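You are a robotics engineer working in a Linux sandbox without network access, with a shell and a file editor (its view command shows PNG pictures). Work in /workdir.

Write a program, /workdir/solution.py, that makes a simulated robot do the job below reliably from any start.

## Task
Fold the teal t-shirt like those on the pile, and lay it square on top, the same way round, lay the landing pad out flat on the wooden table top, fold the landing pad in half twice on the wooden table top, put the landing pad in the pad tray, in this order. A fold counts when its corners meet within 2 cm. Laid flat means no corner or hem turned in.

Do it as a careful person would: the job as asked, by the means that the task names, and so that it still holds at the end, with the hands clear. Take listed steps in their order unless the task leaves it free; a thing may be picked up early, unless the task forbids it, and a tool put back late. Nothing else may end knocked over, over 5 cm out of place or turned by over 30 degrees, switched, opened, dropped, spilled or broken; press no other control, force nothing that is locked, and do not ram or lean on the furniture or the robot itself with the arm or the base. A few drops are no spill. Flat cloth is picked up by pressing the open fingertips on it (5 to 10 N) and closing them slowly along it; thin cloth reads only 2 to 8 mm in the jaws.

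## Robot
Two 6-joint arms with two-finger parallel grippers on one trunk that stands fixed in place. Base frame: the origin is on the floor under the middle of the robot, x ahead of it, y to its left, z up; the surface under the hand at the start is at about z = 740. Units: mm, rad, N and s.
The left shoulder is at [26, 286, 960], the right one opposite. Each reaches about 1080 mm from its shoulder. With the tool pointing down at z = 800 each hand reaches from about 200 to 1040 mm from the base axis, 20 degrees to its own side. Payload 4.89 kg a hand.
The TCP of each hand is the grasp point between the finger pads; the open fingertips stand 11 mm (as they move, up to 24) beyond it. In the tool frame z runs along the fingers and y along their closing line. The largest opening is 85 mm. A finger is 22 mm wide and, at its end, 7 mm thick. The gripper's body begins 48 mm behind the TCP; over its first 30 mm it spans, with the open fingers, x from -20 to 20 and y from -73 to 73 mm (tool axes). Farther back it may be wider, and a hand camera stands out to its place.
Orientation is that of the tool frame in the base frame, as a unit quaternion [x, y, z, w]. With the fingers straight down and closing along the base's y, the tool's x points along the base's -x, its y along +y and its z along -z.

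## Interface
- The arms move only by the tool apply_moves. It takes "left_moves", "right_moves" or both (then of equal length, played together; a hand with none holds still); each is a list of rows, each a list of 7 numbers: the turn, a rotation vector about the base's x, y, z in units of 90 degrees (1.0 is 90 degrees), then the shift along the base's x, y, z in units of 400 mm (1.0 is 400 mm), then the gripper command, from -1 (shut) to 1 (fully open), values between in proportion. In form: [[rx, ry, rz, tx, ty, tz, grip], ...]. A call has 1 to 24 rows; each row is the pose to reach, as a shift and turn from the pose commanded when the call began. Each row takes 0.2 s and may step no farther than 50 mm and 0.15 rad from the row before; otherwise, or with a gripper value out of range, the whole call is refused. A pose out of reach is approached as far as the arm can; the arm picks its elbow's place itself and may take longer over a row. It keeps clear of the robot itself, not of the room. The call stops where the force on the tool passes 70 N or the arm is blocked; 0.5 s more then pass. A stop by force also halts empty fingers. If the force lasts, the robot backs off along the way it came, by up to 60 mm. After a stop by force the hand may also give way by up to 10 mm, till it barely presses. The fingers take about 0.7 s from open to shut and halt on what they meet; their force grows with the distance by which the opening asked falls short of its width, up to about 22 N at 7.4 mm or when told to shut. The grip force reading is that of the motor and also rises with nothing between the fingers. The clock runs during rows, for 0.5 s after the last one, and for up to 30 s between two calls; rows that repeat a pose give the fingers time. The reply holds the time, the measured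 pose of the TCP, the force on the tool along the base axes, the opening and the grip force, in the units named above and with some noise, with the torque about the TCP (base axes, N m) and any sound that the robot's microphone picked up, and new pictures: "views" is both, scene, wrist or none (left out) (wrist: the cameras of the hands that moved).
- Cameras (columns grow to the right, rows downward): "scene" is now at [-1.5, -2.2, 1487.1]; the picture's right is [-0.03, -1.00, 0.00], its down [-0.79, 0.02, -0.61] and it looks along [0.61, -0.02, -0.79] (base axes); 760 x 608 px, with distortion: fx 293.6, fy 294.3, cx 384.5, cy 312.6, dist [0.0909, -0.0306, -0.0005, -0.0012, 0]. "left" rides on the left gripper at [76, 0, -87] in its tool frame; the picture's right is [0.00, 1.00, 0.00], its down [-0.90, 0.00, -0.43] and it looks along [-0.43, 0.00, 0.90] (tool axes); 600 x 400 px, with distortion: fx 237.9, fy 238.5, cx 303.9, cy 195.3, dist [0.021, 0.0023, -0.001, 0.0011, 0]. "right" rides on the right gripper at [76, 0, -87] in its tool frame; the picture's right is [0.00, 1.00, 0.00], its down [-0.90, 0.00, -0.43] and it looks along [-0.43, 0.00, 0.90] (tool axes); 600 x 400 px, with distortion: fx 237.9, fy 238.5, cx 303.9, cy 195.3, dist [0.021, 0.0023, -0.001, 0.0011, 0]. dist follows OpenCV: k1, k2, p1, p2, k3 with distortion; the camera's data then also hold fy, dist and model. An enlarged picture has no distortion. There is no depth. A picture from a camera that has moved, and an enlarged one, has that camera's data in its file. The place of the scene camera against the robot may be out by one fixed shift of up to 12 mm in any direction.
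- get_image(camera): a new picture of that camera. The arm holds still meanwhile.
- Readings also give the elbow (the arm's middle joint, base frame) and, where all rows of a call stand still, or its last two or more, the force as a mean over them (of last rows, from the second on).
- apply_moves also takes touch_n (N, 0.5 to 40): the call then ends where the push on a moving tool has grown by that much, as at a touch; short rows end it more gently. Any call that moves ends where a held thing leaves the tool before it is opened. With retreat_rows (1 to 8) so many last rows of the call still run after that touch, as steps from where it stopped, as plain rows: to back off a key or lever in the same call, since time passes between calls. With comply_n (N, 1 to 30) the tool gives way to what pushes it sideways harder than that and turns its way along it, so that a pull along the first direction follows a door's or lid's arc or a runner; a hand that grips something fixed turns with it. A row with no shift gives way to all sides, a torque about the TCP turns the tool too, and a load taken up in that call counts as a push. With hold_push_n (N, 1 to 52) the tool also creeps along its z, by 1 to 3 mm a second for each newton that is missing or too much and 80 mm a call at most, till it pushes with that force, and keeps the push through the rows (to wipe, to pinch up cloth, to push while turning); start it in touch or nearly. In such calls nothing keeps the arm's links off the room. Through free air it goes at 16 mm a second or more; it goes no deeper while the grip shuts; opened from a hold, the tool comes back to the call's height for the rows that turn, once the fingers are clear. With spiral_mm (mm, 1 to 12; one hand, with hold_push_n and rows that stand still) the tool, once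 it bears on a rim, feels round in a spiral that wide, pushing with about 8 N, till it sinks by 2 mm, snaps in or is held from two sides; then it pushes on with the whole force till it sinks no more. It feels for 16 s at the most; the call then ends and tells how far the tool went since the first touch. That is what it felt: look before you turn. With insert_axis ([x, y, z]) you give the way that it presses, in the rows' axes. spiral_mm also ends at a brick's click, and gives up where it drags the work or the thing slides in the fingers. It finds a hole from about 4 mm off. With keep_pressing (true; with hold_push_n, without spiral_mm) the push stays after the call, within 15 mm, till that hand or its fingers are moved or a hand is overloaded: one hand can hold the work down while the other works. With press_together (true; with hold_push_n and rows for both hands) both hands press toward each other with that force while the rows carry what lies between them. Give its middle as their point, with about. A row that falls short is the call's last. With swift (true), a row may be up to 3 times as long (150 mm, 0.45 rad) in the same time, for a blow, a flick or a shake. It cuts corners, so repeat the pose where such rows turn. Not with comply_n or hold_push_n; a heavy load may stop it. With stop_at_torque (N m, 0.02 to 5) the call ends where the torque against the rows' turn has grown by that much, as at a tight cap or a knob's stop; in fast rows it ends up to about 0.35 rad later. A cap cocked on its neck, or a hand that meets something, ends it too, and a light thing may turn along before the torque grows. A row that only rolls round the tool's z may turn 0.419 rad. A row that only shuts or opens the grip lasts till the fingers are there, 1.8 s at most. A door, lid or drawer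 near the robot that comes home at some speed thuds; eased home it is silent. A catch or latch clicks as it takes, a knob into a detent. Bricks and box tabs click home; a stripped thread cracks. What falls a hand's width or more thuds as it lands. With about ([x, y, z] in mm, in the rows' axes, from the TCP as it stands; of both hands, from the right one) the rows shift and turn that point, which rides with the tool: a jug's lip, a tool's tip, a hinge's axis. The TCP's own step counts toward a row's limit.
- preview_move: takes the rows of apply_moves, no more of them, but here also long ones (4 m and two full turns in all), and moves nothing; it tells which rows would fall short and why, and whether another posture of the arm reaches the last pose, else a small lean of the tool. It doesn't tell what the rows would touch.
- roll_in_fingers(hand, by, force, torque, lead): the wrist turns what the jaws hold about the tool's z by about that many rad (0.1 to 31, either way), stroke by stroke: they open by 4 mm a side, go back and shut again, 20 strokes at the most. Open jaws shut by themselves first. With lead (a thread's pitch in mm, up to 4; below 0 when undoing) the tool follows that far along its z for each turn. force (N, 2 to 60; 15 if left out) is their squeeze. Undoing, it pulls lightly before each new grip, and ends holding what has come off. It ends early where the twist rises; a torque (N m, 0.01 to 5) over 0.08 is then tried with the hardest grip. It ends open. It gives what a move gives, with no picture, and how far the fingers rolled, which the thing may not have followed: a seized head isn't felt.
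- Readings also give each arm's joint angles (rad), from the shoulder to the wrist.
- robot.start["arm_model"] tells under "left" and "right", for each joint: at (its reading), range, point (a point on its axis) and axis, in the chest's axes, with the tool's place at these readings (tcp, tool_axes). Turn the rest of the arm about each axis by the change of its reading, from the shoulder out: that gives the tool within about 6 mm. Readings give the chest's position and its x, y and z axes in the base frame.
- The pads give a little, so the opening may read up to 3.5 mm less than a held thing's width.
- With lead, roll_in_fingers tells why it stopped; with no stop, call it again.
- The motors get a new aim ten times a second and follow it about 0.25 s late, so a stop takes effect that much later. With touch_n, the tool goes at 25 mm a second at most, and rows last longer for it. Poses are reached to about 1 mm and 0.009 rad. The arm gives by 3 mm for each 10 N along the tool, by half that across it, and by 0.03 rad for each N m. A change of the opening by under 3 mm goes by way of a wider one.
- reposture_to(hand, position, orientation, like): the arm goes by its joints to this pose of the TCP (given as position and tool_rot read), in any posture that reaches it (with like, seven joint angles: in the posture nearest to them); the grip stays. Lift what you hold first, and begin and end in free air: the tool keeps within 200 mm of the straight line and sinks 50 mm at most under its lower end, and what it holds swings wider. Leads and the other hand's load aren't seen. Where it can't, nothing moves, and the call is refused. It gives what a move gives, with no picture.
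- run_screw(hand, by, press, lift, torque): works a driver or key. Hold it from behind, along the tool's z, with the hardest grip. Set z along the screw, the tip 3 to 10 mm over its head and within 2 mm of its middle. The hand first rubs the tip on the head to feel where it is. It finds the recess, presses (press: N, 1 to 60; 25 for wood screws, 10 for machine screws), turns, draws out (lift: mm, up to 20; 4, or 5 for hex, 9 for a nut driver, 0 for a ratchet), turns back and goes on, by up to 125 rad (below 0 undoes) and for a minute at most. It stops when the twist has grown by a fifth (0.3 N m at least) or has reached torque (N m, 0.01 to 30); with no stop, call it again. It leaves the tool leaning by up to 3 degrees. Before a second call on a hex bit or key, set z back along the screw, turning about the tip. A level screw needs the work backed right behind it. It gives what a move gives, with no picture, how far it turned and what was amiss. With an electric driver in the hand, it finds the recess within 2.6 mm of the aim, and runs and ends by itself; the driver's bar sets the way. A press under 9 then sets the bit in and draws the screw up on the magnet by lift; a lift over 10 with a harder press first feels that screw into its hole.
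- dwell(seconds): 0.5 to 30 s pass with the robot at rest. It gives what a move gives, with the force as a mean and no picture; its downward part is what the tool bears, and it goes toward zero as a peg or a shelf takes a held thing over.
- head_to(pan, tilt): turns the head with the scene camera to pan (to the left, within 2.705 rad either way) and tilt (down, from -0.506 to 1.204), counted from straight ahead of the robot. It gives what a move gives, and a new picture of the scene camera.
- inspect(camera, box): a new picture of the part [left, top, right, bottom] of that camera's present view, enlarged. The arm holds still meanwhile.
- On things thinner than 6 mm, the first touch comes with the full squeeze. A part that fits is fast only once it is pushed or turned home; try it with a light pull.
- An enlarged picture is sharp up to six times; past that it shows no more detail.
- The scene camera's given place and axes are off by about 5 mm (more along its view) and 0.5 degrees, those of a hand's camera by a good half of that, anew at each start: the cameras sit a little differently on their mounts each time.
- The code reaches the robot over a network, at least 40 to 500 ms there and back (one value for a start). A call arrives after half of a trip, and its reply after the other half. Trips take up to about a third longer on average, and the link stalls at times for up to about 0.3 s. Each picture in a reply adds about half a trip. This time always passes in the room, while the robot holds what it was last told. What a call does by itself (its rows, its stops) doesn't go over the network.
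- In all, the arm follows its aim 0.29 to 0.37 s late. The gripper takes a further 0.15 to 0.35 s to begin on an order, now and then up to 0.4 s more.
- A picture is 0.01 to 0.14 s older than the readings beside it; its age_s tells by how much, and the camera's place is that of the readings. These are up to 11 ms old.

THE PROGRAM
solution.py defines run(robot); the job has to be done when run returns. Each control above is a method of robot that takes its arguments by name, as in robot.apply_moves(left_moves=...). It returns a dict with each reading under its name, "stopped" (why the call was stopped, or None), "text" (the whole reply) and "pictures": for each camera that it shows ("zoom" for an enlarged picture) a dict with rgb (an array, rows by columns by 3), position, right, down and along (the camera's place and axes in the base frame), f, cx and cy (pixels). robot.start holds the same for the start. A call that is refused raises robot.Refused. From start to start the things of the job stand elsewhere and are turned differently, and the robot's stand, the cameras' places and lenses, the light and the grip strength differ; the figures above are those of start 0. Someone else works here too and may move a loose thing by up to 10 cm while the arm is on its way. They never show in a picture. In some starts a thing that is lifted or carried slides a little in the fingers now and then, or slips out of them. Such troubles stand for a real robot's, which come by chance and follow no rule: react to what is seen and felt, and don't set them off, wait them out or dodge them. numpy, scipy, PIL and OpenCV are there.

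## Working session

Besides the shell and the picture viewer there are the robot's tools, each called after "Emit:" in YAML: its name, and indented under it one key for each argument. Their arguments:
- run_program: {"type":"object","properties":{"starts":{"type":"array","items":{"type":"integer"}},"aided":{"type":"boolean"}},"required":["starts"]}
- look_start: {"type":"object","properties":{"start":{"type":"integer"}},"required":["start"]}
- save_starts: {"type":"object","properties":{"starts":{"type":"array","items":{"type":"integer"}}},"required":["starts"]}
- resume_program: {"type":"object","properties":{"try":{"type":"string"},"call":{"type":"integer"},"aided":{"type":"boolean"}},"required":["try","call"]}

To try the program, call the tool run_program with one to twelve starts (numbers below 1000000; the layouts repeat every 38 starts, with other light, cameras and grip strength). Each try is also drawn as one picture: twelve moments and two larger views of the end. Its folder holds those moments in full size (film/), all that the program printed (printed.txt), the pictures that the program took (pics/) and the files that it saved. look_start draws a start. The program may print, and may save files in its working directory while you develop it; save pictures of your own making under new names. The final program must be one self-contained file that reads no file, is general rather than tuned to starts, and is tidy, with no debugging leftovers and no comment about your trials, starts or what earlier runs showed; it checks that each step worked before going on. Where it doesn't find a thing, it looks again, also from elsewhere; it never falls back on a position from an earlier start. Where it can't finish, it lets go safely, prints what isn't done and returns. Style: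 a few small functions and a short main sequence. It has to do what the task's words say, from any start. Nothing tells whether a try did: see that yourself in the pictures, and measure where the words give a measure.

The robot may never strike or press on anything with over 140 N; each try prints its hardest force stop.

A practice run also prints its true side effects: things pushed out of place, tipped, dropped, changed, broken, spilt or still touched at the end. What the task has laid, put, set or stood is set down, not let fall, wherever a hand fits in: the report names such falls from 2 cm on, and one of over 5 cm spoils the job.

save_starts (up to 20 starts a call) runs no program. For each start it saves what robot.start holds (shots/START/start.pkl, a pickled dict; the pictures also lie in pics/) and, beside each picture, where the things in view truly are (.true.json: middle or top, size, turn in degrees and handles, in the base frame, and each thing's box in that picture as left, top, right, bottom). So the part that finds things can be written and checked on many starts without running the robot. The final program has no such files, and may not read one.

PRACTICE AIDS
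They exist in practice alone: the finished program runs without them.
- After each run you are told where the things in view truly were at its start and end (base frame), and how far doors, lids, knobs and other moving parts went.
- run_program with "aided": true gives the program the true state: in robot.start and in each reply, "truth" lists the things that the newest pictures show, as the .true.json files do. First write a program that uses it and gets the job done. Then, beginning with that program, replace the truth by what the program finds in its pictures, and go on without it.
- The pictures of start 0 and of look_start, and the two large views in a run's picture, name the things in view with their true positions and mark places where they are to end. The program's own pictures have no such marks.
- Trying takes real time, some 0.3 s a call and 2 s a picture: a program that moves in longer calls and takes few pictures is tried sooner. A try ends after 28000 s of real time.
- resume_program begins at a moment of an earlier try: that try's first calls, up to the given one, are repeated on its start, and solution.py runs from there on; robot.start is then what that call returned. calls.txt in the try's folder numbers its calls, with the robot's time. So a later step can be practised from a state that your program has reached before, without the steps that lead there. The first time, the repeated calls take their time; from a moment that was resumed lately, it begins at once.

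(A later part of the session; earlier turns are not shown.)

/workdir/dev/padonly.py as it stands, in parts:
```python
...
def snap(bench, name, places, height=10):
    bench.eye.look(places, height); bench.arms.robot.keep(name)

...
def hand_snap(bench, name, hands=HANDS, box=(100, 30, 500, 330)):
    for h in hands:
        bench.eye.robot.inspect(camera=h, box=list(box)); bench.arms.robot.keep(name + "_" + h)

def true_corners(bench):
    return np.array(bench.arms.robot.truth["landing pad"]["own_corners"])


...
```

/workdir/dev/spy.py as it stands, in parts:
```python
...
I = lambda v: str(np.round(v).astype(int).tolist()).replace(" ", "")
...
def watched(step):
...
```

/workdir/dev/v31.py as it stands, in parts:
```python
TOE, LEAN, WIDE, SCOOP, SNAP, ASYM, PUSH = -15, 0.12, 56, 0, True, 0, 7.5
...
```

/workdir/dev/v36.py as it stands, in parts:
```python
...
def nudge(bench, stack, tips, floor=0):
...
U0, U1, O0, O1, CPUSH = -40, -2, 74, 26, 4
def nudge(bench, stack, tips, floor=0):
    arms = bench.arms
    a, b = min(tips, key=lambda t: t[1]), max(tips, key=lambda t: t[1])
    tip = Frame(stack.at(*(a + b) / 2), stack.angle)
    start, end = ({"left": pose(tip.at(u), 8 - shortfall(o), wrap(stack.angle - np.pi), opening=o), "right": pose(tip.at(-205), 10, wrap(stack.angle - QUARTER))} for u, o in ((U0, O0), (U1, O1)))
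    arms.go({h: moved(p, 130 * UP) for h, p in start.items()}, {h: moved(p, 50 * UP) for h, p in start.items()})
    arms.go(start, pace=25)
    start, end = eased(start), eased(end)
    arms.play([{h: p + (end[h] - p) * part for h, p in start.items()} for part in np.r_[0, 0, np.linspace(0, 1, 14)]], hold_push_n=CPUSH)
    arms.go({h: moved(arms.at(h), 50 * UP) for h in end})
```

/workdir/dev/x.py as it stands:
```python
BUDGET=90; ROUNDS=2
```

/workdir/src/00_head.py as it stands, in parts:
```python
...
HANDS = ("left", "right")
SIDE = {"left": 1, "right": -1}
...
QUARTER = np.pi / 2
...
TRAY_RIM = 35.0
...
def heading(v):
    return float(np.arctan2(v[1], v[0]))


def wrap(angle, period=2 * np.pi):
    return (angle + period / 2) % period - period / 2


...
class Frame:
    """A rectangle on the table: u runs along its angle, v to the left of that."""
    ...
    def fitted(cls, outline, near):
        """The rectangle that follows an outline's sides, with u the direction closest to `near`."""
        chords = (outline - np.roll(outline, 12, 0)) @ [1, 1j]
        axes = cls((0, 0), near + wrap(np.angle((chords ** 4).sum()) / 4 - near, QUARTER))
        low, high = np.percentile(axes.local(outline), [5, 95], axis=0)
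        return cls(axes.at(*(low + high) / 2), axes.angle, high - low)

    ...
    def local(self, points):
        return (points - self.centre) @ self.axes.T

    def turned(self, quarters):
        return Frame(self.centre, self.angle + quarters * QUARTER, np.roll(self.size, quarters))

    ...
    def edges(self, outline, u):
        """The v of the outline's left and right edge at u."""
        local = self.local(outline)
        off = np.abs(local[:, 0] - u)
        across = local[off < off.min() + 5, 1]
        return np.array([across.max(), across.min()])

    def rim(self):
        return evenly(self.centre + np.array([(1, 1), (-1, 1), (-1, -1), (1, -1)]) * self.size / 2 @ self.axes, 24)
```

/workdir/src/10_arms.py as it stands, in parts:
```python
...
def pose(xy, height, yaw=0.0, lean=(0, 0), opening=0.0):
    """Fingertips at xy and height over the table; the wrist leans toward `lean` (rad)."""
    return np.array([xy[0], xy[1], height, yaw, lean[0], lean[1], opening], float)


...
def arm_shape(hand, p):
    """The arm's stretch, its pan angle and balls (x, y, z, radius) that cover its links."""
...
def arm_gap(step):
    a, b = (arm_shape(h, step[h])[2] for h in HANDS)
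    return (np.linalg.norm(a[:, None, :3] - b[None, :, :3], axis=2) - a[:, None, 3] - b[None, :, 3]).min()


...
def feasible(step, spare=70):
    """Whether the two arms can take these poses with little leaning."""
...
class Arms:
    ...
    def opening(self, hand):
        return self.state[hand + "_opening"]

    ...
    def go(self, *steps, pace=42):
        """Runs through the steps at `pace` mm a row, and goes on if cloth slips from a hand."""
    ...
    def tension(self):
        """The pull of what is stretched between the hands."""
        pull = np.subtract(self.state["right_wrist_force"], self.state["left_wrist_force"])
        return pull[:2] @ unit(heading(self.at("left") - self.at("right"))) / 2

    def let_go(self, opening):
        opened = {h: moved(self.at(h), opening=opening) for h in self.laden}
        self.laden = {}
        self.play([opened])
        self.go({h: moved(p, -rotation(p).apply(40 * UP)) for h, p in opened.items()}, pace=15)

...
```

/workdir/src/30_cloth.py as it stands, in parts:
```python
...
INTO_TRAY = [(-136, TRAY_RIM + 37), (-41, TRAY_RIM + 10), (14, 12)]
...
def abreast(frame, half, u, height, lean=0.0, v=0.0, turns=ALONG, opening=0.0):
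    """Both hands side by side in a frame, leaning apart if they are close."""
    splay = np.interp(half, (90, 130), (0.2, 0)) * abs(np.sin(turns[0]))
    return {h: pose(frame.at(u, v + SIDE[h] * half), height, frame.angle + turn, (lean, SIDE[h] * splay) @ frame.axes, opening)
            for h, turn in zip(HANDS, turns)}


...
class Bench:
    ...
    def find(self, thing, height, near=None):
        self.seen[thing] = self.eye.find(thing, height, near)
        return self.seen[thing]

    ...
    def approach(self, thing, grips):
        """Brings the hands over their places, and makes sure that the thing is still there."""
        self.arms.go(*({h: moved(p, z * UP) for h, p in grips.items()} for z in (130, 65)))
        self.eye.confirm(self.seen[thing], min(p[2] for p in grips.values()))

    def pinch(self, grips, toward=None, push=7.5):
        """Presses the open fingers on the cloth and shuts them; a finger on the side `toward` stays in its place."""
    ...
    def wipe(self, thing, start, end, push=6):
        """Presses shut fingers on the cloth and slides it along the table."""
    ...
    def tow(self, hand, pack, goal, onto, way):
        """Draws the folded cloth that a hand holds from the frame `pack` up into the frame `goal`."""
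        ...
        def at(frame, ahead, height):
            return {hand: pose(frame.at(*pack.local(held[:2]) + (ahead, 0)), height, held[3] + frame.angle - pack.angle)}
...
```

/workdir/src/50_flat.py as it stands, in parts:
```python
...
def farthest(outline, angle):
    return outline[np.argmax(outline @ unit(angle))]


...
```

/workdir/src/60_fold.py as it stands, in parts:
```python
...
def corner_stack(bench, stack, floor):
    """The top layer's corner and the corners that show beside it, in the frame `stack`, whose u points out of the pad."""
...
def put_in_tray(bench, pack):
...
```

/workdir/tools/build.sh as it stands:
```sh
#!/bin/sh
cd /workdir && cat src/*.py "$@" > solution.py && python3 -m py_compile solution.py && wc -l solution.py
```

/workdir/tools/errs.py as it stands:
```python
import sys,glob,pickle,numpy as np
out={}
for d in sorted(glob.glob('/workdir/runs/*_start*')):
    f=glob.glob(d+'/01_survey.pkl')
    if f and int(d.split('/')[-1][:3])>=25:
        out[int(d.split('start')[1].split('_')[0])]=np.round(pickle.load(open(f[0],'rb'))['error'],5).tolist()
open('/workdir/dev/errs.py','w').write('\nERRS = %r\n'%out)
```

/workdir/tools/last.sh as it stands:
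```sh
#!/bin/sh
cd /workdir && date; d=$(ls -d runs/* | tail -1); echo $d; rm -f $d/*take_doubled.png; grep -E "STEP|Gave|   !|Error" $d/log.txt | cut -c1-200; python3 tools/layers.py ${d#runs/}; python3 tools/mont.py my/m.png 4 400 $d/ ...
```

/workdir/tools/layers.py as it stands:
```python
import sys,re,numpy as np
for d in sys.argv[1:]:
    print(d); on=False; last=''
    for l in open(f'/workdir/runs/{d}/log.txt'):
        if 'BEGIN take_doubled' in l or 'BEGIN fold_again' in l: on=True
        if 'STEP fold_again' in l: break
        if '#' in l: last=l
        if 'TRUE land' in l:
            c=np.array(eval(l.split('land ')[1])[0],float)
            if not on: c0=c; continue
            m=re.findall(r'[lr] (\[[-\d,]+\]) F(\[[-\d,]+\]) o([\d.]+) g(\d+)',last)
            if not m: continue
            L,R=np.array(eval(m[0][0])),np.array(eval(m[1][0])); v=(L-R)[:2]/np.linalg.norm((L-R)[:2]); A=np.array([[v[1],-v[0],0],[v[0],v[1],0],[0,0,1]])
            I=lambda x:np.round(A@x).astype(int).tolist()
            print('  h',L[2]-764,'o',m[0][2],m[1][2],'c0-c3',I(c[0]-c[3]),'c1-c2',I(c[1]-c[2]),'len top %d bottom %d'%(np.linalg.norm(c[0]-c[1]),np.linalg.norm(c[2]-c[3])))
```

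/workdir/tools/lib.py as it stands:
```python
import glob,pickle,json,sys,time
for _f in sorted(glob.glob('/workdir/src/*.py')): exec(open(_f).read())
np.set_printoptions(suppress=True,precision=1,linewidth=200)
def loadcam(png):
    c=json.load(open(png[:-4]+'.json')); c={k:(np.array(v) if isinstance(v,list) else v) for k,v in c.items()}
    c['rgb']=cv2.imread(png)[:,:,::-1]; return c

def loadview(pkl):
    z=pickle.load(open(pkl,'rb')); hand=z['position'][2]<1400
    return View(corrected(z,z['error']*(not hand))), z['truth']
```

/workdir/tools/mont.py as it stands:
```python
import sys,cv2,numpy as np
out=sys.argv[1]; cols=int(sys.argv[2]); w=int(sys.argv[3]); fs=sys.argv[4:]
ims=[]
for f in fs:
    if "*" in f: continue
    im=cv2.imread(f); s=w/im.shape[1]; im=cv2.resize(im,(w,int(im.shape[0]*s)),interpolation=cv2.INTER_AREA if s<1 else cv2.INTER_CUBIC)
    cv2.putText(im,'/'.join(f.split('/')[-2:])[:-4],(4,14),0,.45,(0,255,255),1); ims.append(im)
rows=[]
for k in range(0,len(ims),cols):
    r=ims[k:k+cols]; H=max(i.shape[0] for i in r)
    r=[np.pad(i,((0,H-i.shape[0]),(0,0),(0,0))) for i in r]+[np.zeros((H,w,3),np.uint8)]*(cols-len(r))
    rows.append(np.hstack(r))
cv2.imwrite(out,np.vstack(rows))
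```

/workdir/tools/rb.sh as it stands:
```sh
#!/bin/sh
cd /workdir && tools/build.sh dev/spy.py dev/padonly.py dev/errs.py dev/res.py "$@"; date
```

View /workdir/my/m.png

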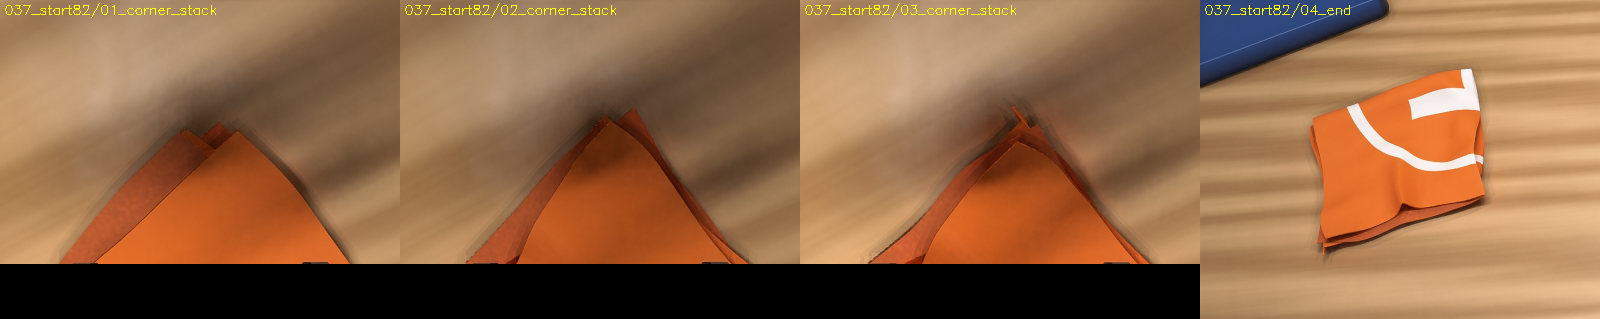

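```bash
cd /workdir && python3 - <<'E'
s=open('dev/v36.py').read()
s=s.replace("    tip = Frame(stack.at(*(a + b) / 2), stack.angle)\n","    tip = Frame(stack.at(*(a + b) / 2), stack.angle); s2 = b[1] - a[1]\n    U0 = -26 - s2 / 2; U1 = U0 + s2 + 6; O1 = O0 - RATE * (s2 + 6)\n")
s+='''
RATE = 1.2
def looked(bench, angle, floor):
    stack = Frame(farthest(bench.find("pad", floor + 3), angle), angle)
    bench.arms.go({"left": pose(stack.at(-35), 140, wrap(angle - np.pi), opening=60)})
    top, others = corner_stack(bench, stack, floor)
    return stack, others + [top]

def resumed(bench):
    pack = Frame.fitted(bench.find("pad", 10), 0.3)
    stack, tips = looked(bench, pack.angle + 1.5 * QUARTER, 0)
    nudge(bench, stack, tips)
    corner_stack(bench, stack, 0)
    tray = put_in_tray(bench, pack)
    looked(bench, tray.angle + 1.5 * QUARTER, 4)
'''
open('dev/v36.py','w').write(s)
E
tools/rb.sh dev/v36.py dev/x.py
```

```text
1104 solution.py
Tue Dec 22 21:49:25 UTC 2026
```

Emit:
resume_program:
  try: "034_start82"
  call: 120
  aided: true

```text
start 82: the program ran to its end; ended at 263 s after 41 calls; force stops 0; side effects: none; picture: runs/038_start82/film.png
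truly, at the start (base frame, mm): teal t-shirt middle [556.0, -100.0, 742.0], its own corners (two of the hem, then the upper outer ends) [[325.0, 67.0, 742.0], [325.0, -267.0, 742.0], [671.0, -352.0, 743.0], [671.0, 152.0, 743.0]], the middle of its top edge [759.0, -100.0, 742.0], 100% lying open; landing pad middle [477.0, 309.0, 741.0], its own corners [[291.0, 514.0, 741.0], [277.0, 132.0, 741.0], [653.0, 111.0, 745.0], [668.0, 492.0, 747.0]], 100% lying open; wooden table top top [655.0, -100.0, 740.0], turned -90.0 degrees; pad tray top [810.0, 490.0, 744.0], turned 25.0 degrees; pad tray middle [810.0, 490.0, 757.0], turned 25.0 degrees
truly, at the end (base frame, mm): teal t-shirt middle [496.0, -731.0, 772.0], its own corners (two of the hem, then the upper outer ends) [[432.0, -710.0, 741.0], [461.0, -790.0, 742.0], [508.0, -774.0, 741.0], [480.0, -651.0, 741.0]], the middle of its top edge [545.0, -736.0, 742.0], 20% lying open; landing pad middle [813.0, 490.0, 749.0], its own corners [[692.0, 548.0, 745.0], [713.0, 545.0, 751.0], [695.0, 532.0, 752.0], [691.0, 533.0, 747.0]], 27% lying open; wooden table top top [655.0, -100.0, 740.0], turned -90.0 degrees; pad tray top [810.0, 490.0, 744.0], turned 25.0 degrees; pad tray middle [810.0, 490.0, 757.0], turned 25.0 degrees; folded teal t-shirt middle [495.0, -505.0, 771.0], turned -89.0 degrees; folded teal t-shirt middle [505.0, -501.0, 750.0], turned -91.0 degrees
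```

```bash
cd /workdir && tools/last.sh; sed -n '/BEGIN put_in/,/STEP put_in/p' $(ls -d runs/* | tail -1)/log.txt | sed 's/ r \[.*//' | cut -c1-120
```

```text
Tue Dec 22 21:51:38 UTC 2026
runs/038_start82
STEP corner_stack t=209 [411,332] 2.66 size [0,0] seen [-4,-14] [[0,-5],[-4,12]] true [[-1,-4],[-4,-12],[-5,14],[-4,12]] z [1,5,3,2] max 27 top 34 open 0.27 ok
   ! call 14 stopped in row 2 (left hand): the held thing left the tool; the commanded pose is now the measured one
STEP corner_stack t=225 [411,332] 2.66 size [0,0] seen [-2,-1] [[0,5],[4,-10]] true [[2,-10],[-1,0],[-2,5],[0,5]] z [1,12,13,2] max 19 top 26 open 0.25 ok
STEP put_in_tray t=259 [808,491] 0.45 size [287,265] corners [[-2,10],[16,-2],[-6,-6],[-9,-3]] max 25 top 36 open 0.27 ok
STEP corner_stack t=263 [688,543] 2.80 size [0,0] seen [-25,-11] [[-6,9],[-1,-6]] true [[-3,-6],[-23,-10],[-11,8],[-7,9]] z [5,11,12,7] max 25 top 36 open 0.27 ok
038_start82
BEGIN put_in_tray #17
       #18 t=231 w=37 l [550,557,1050] F[0,1,0] o0.0 g14
       #19 t=233 w=39 l [560,580,1063] F[-1,0,0] o0.0 g14
       #24 t=238 w=46 l [604,309,836] F[0,0,0] o51.8 g0
       #26 t=240 w=49 l [604,310,768] F[0,0,0] o51.8 g0
   hold #27 t=242 w=55 l [584,304,767] F[2,1,6] o4.5 g28
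    TRUE land [[[414,343,741],[423,338,747],[412,331,746],[410,328,743]],None,775,0.23]
       #28 t=243 w=59 l [583,305,768] F[2,0,5] o4.5 g28
       #29 t=246 w=71 l [649,419,834] F[0,0,0] o3.9 g28
    TRUE land [[[493,419,741],[505,418,746],[496,407,746],[494,403,743]],None,832,0.2]
       #31 t=250 w=93 l [877,531,776] F[0,-1,1] o3.9 g28
    TRUE land [[[692,548,745],[714,545,751],[695,532,752],[691,533,747]],None,780,0.24]
       #32 t=252 w=97 l [877,531,776] F[0,-1,0] o30.0 g0
       #33 t=253 w=100 l [878,530,817] F[0,0,0] o30.0 g0
       #34 t=259 w=104 l [559,582,1064] F[0,0,0] o0.0 g23
STEP put_in_tray t=259 [808,491] 0.45 size [287,265] corners [[-2,10],[16,-2],[-6,-6],[-9,-3]] max 25 top 36 open 0.27 o
```

View /workdir/my/m.png

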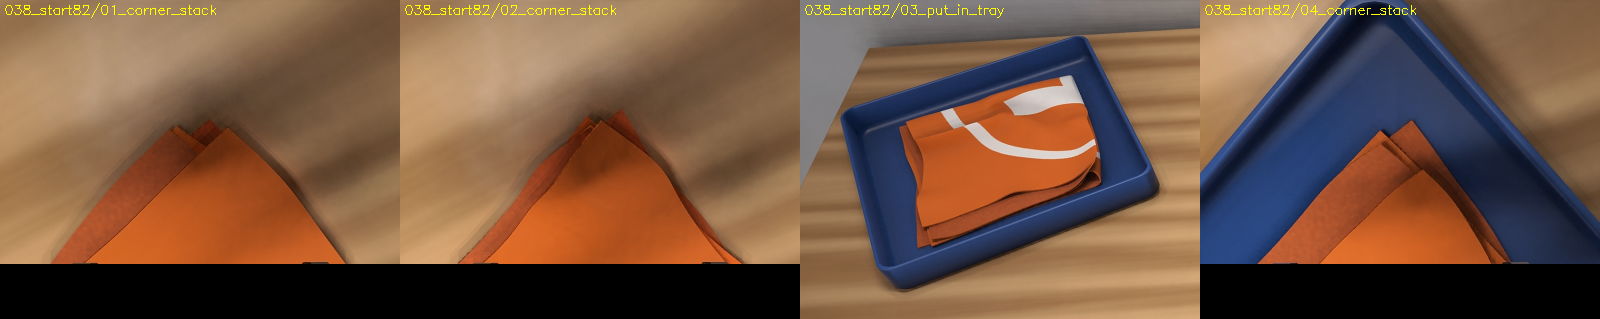

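```bash
cd /workdir && cat >> dev/v36.py <<'E'

IN, WIDE, TLEAN, TPUSH, TV = 36, 52, 0.0, 7.5, 14
def rel(bench, f, tag):
    c = true_corners(bench); l = f.local(c[:, :2]); print("STEP", tag, "rel c0", I(l[1:] - l[0]), I(c[:, 2] - 740), "o", bench.arms.opening("left"))

def put_in_tray(bench, pack):
    outline = bench.find("pad", 10)
    pack = Frame.fitted(outline, pack.angle)
    tray = Frame.fitted(bench.find("tray", TRAY_RIM - 10), heading(bench.seen["tray"].mean(0) - pack.at(-200)))
    fold = pack.turned(-1).edges(outline, -TV)[0]
    grip = {"left": pose(pack.at(fold - IN + WIDE / 2, TV), 8, wrap(pack.angle + QUARTER - 0.3, np.pi) + 0.3, TLEAN * pack.axes[0], WIDE)}
    bench.approach("pad", grip); rel(bench, pack, "before")
    if SNAP: bench.arms.go(grip); hand_snap(bench, "open", ["left"], (180, 110, 420, 290))
    bench.pinch(grip, pack.centre, TPUSH); rel(bench, pack, "pinched")
    if SNAP: hand_snap(bench, "pinched", ["left"], (180, 110, 420, 290))
    conf = bench.eye.confirm
    def confirm(*a):
        rel(bench, tray, "lifted")
        if SNAP: hand_snap(bench, "lifted", ["left"], (150, 70, 450, 295))
    bench.eye.confirm = confirm
    bench.tow("left", pack, Frame(tray.at(0, -10), tray.angle), "tray", INTO_TRAY)
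    bench.eye.confirm = conf
    bench.find("pad", 14); rel(bench, tray, "towed")
    return tray
put_in_tray = watched(put_in_tray)

def resumed(bench):
    put_in_tray(bench, Frame.fitted(bench.find("pad", 10), 0.3))
E
echo "BUDGET=90; SNAP=1" > dev/x.py; tools/rb.sh dev/v36.py dev/x.py
```

```text
1132 solution.py
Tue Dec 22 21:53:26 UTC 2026
```

Emit:
resume_program:
  try: "034_start82"
  call: 120
  aided: true

```text
start 82: the program ran to its end; ended at 230 s after 24 calls; force stops 0; side effects: none; picture: runs/039_start82/film.png
truly, at the start (base frame, mm): teal t-shirt middle [556.0, -100.0, 742.0], its own corners (two of the hem, then the upper outer ends) [[325.0, 67.0, 742.0], [325.0, -267.0, 742.0], [671.0, -352.0, 743.0], [671.0, 152.0, 743.0]], the middle of its top edge [759.0, -100.0, 742.0], 100% lying open; landing pad middle [477.0, 309.0, 741.0], its own corners [[291.0, 514.0, 741.0], [277.0, 132.0, 741.0], [653.0, 111.0, 745.0], [668.0, 492.0, 747.0]], 100% lying open; wooden table top top [655.0, -100.0, 740.0], turned -90.0 degrees; pad tray top [810.0, 490.0, 744.0], turned 25.0 degrees; pad tray middle [810.0, 490.0, 757.0], turned 25.0 degrees
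truly, at the end (base frame, mm): teal t-shirt middle [496.0, -731.0, 772.0], its own corners (two of the hem, then the upper outer ends) [[432.0, -710.0, 741.0], [461.0, -790.0, 742.0], [508.0, -774.0, 741.0], [480.0, -651.0, 741.0]], the middle of its top edge [545.0, -736.0, 742.0], 20% lying open; landing pad middle [822.0, 490.0, 748.0], its own corners [[700.0, 542.0, 745.0], [716.0, 552.0, 749.0], [702.0, 524.0, 748.0], [700.0, 527.0, 747.0]], 27% lying open; wooden table top top [655.0, -100.0, 740.0], turned -90.0 degrees; pad tray top [810.0, 490.0, 744.0], turned 25.0 degrees; folded teal t-shirt middle [495.0, -505.0, 771.0], turned -89.0 degrees; folded teal t-shirt middle [505.0, -501.0, 750.0], turned -91.0 degrees; pad tray middle [810.0, 490.0, 757.0], turned 25.0 degrees
```

```bash
cd /workdir && tools/last.sh
```

```text
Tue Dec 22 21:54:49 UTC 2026
runs/039_start82
STEP before rel c0 [[8,4],[-10,-16],[-9,-13]] [1,5,3,2] o 52.1
STEP pinched rel c0 [[8,4],[-10,-16],[-9,-13]] [1,5,3,2] o 12.4
STEP lifted rel c0 [[10,5],[-6,-18],[-6,-15]] [1,6,3,2] o 9.3
STEP towed rel c0 [[19,2],[-6,-17],[-6,-14]] [5,9,8,7] o 0.0
STEP put_in_tray t=230 [808,491] 0.45 size [288,265] corners [[-2,7],[17,9],[-8,-10],[-8,-6]] max 31 top 42 open 0.27 ok
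039_start82
```

View /workdir/my/m.png

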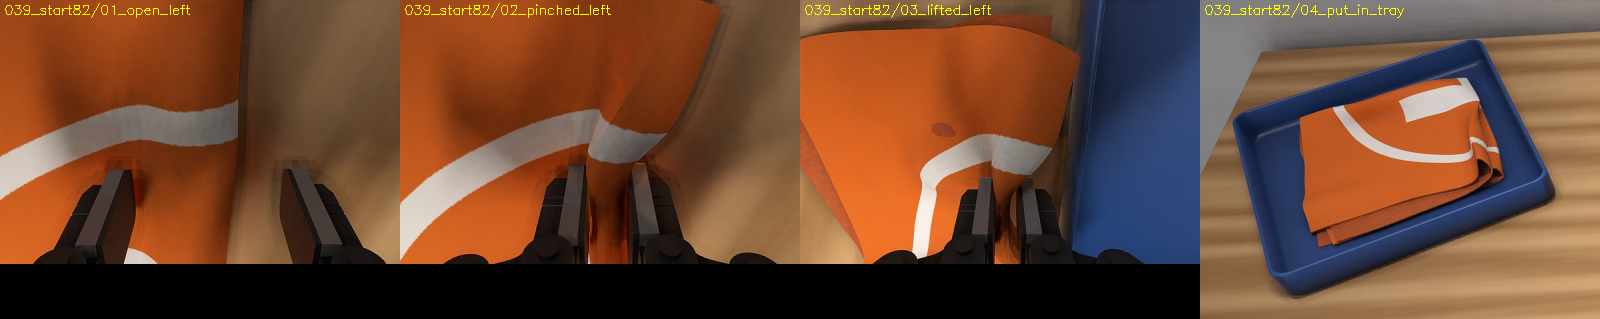

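```bash
cd /workdir
cat > dev/v40.py <<'E'

D, WIDE, END, LEAN, BACK, TWIST, SNAP = 21, 78, (-155, 25), 0.8, 0.0, 0.0, True
def over(f, tips, du, z, lean, opening=0):
    return {h: pose(f.at(*tips[h] + (du, 0)), z, f.angle - SIDE[h] * (1.5 * QUARTER + TWIST * max(lean, 0) / LEAN), (-lean, SIDE[h] * max(-lean, 0)) @ f.axes, opening) for h in HANDS}

def carry(f, tips):
    return [over(f, tips, u - 175, z, l * LEAN) for u, z, l in ((150, 60, 0), (60, 135, .3), (-20, 145, .6), (-105, 90, .9), (*END, 1))]

def slide(bench, a, b, u, w):
    bench.wipe("pad", *(abreast(f, w, u, 5) for f in (a, b)))

def fold_over(bench, half):
    arms = bench.arms
    o = bench.find("pad", 5); f = Frame.fitted(o, half.angle)
    l = f.local(o); end = np.percentile(l[:, 0], 97); sides = f.edges(o, end - 25)
    tips = {h: np.array([end, s]) - D / 2 ** .5 * np.array([1, SIDE[h]]) for h, s in zip(HANDS, sides)}
    print("STEP before", I(f.local(true_corners(bench)[:, :2])), I(tips["left"]), I(tips["right"]))
    g = over(f, tips, 0, 1, -BACK, WIDE)
    bench.approach("pad", g)
    bench.pinch(g, push=6)
    def note(tag):
        snap(bench, tag, Frame(f.centre, f.angle, (400, 250)).rim(), 30); c = true_corners(bench)
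        print("STEP", tag, I(f.local(c[:, :2])), I(c[:, 2] - 740), arms.opening("left"), arms.opening("right"), "T %.1f" % arms.tension())
    if SNAP: hand_snap(bench, "pinched", HANDS, (150, 90, 450, 315)); note("pinched")
    way = carry(f, tips)
    arms.go(*way[:3], pace=20)
    if SNAP: note("top")
    arms.go(*way[3:], pace=16)
    note("down")
    if SNAP: hand_snap(bench, "down", HANDS, (100, 60, 500, 360))
    arms.let_go(24)
    return Frame.fitted(bench.find("pad", 10), f.angle)
fold_over = watched(fold_over)

def resumed(bench):
    half = Frame.fitted(bench.find("pad", 5), 0.7)
    if half.centre[0] < 600:
        goal = Frame((690, -30), 0.35)
        bench.wipe("pad", *({h: pose(f.at(SIDE[h] * 130, SIDE[h] * 50), 5, 0) for h in HANDS} for f in (half, goal)))
        half = goal
    fold_over(bench, half)
E
cat > /tmp/a.py <<'E'
exec(open('/workdir/tools/lib.py').read())
watched=lambda f:f
exec(open('/workdir/dev/v40.py').read())
tips={h:np.array([175.,82*SIDE[h]]) for h in HANDS}
for ang in (0,.35,.6,.87):
    print('angle',ang)
    for x in (560,620,680,740):
        s=''
        for y in (-200,-100,0,100,200):
            f=Frame((x,y),ang); st=[over(f,tips,0,1,0,78)]+carry(f,tips)
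            s+=' %s(%d,%d)'%(''.join('.x'[not feasible(q,0)] for q in st),min(arm_gap(q) for q in st),min(arm_shape(h,q[h])[0] for q in st for h in HANDS))
        print(x,s)
for f in (Frame((553,11),.86),Frame((690,-30),.35)): print(arm_gap({h: pose(f.at(SIDE[h] * 130, SIDE[h] * 50), 5, 0) for h in HANDS}))
E
python3 /tmp/a.py
```

```text
angle 0
560  ......(52,119) ......(52,191) ......(43,274) ......(52,191) ......(52,119)
620  ......(52,168) ......(52,231) ......(52,308) ......(52,231) ......(52,168)
680  xx....(52,221) ......(52,277) ......(52,346) ......(52,277) xx....(52,221)
740  xx....(52,278) xx....(52,326) x.....(52,389) xx....(52,326) xx....(52,278)
angle 0.35
560  ....xx(-63,92) ......(42,147) ......(52,217) ......(52,277) x.....(50,192)
620  .....x(1,162) ......(52,202) ......(52,262) ......(52,309) xx....(52,232)
680  .....x(52,228) ......(52,259) ......(52,310) xx....(52,347) xx....(52,277)
740  xx....(52,292) x.....(52,317) xx....(52,362) xx....(52,389) xx....(52,326)
angle 0.6
560  ...xxx(-75,136) ....xx(-15,159) ......(52,213) ......(52,282) xx....(52,265)
620  ...xxx(-16,207) ....xx(40,224) ......(52,267) x.....(52,327) xx....(52,300)
680  ...xxx(13,274) ....xx(44,287) x.....(52,323) xx....(52,376) xx....(52,341)
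740  ...xxx(22,339) x...xx(47,350) xx....(52,380) xx....(52,428) xx....(52,386)
angle 0.87
560  .xxxxx(-45,227) ..xxxx(-14,220) ....xx(27,249) .....x(52,302) xx....(52,346)
620  xxxxxx(-36,290) ..xxxx(-5,286) ...xxx(29,310) xx...x(52,356) xx....(52,382)
680  xxxxxx(-28,353) ..xxxx(1,350) x..xxx(31,371) xx..xx(51,411) xx....(52,423)
740  xxxxxx(-20,416) xxxxxx(5,413) xx.xxx(32,431) xx..xx(50,467) xxx...(52,468)
149.47577369891954
142.43691778482003
```

```bash
cd /workdir && ls && ls src dev tools
```

```text
__pycache__
dev
my
old
pics
runs
shots
solution.py
src
start0
tools
dev:
base.py
dbg.py
e1.py
e10.py
e2.py
e3.py
e4.py
e5.py
e6.py
e7.py
e8.py
e9.py
errs.py
ident.py
once.py
padonly.py
res.py
spy.py
v14.py
v16.py
v17.py
v18.py
v19.py
v20.py
v21.py
v22.py
v23.py
v24.py
v25.py
v26.py
v31.py
v36.py
v40.py
x.py

src:
00_head.py
10_arms.py
20_eye.py
30_cloth.py
40_shirt.py
50_flat.py
60_fold.py
70_job.py

tools:
build.sh
calchk.py
crop.py
ed.py
errs.py
feas.py
fitarm.py
hang.py
last.sh
layers.py
lib.py
mont.py
plan.py
probe.py
probe2.py
rb.sh
starts.py
starts2.py
steps.sh
sub.py
toptest.py
vis.py
```

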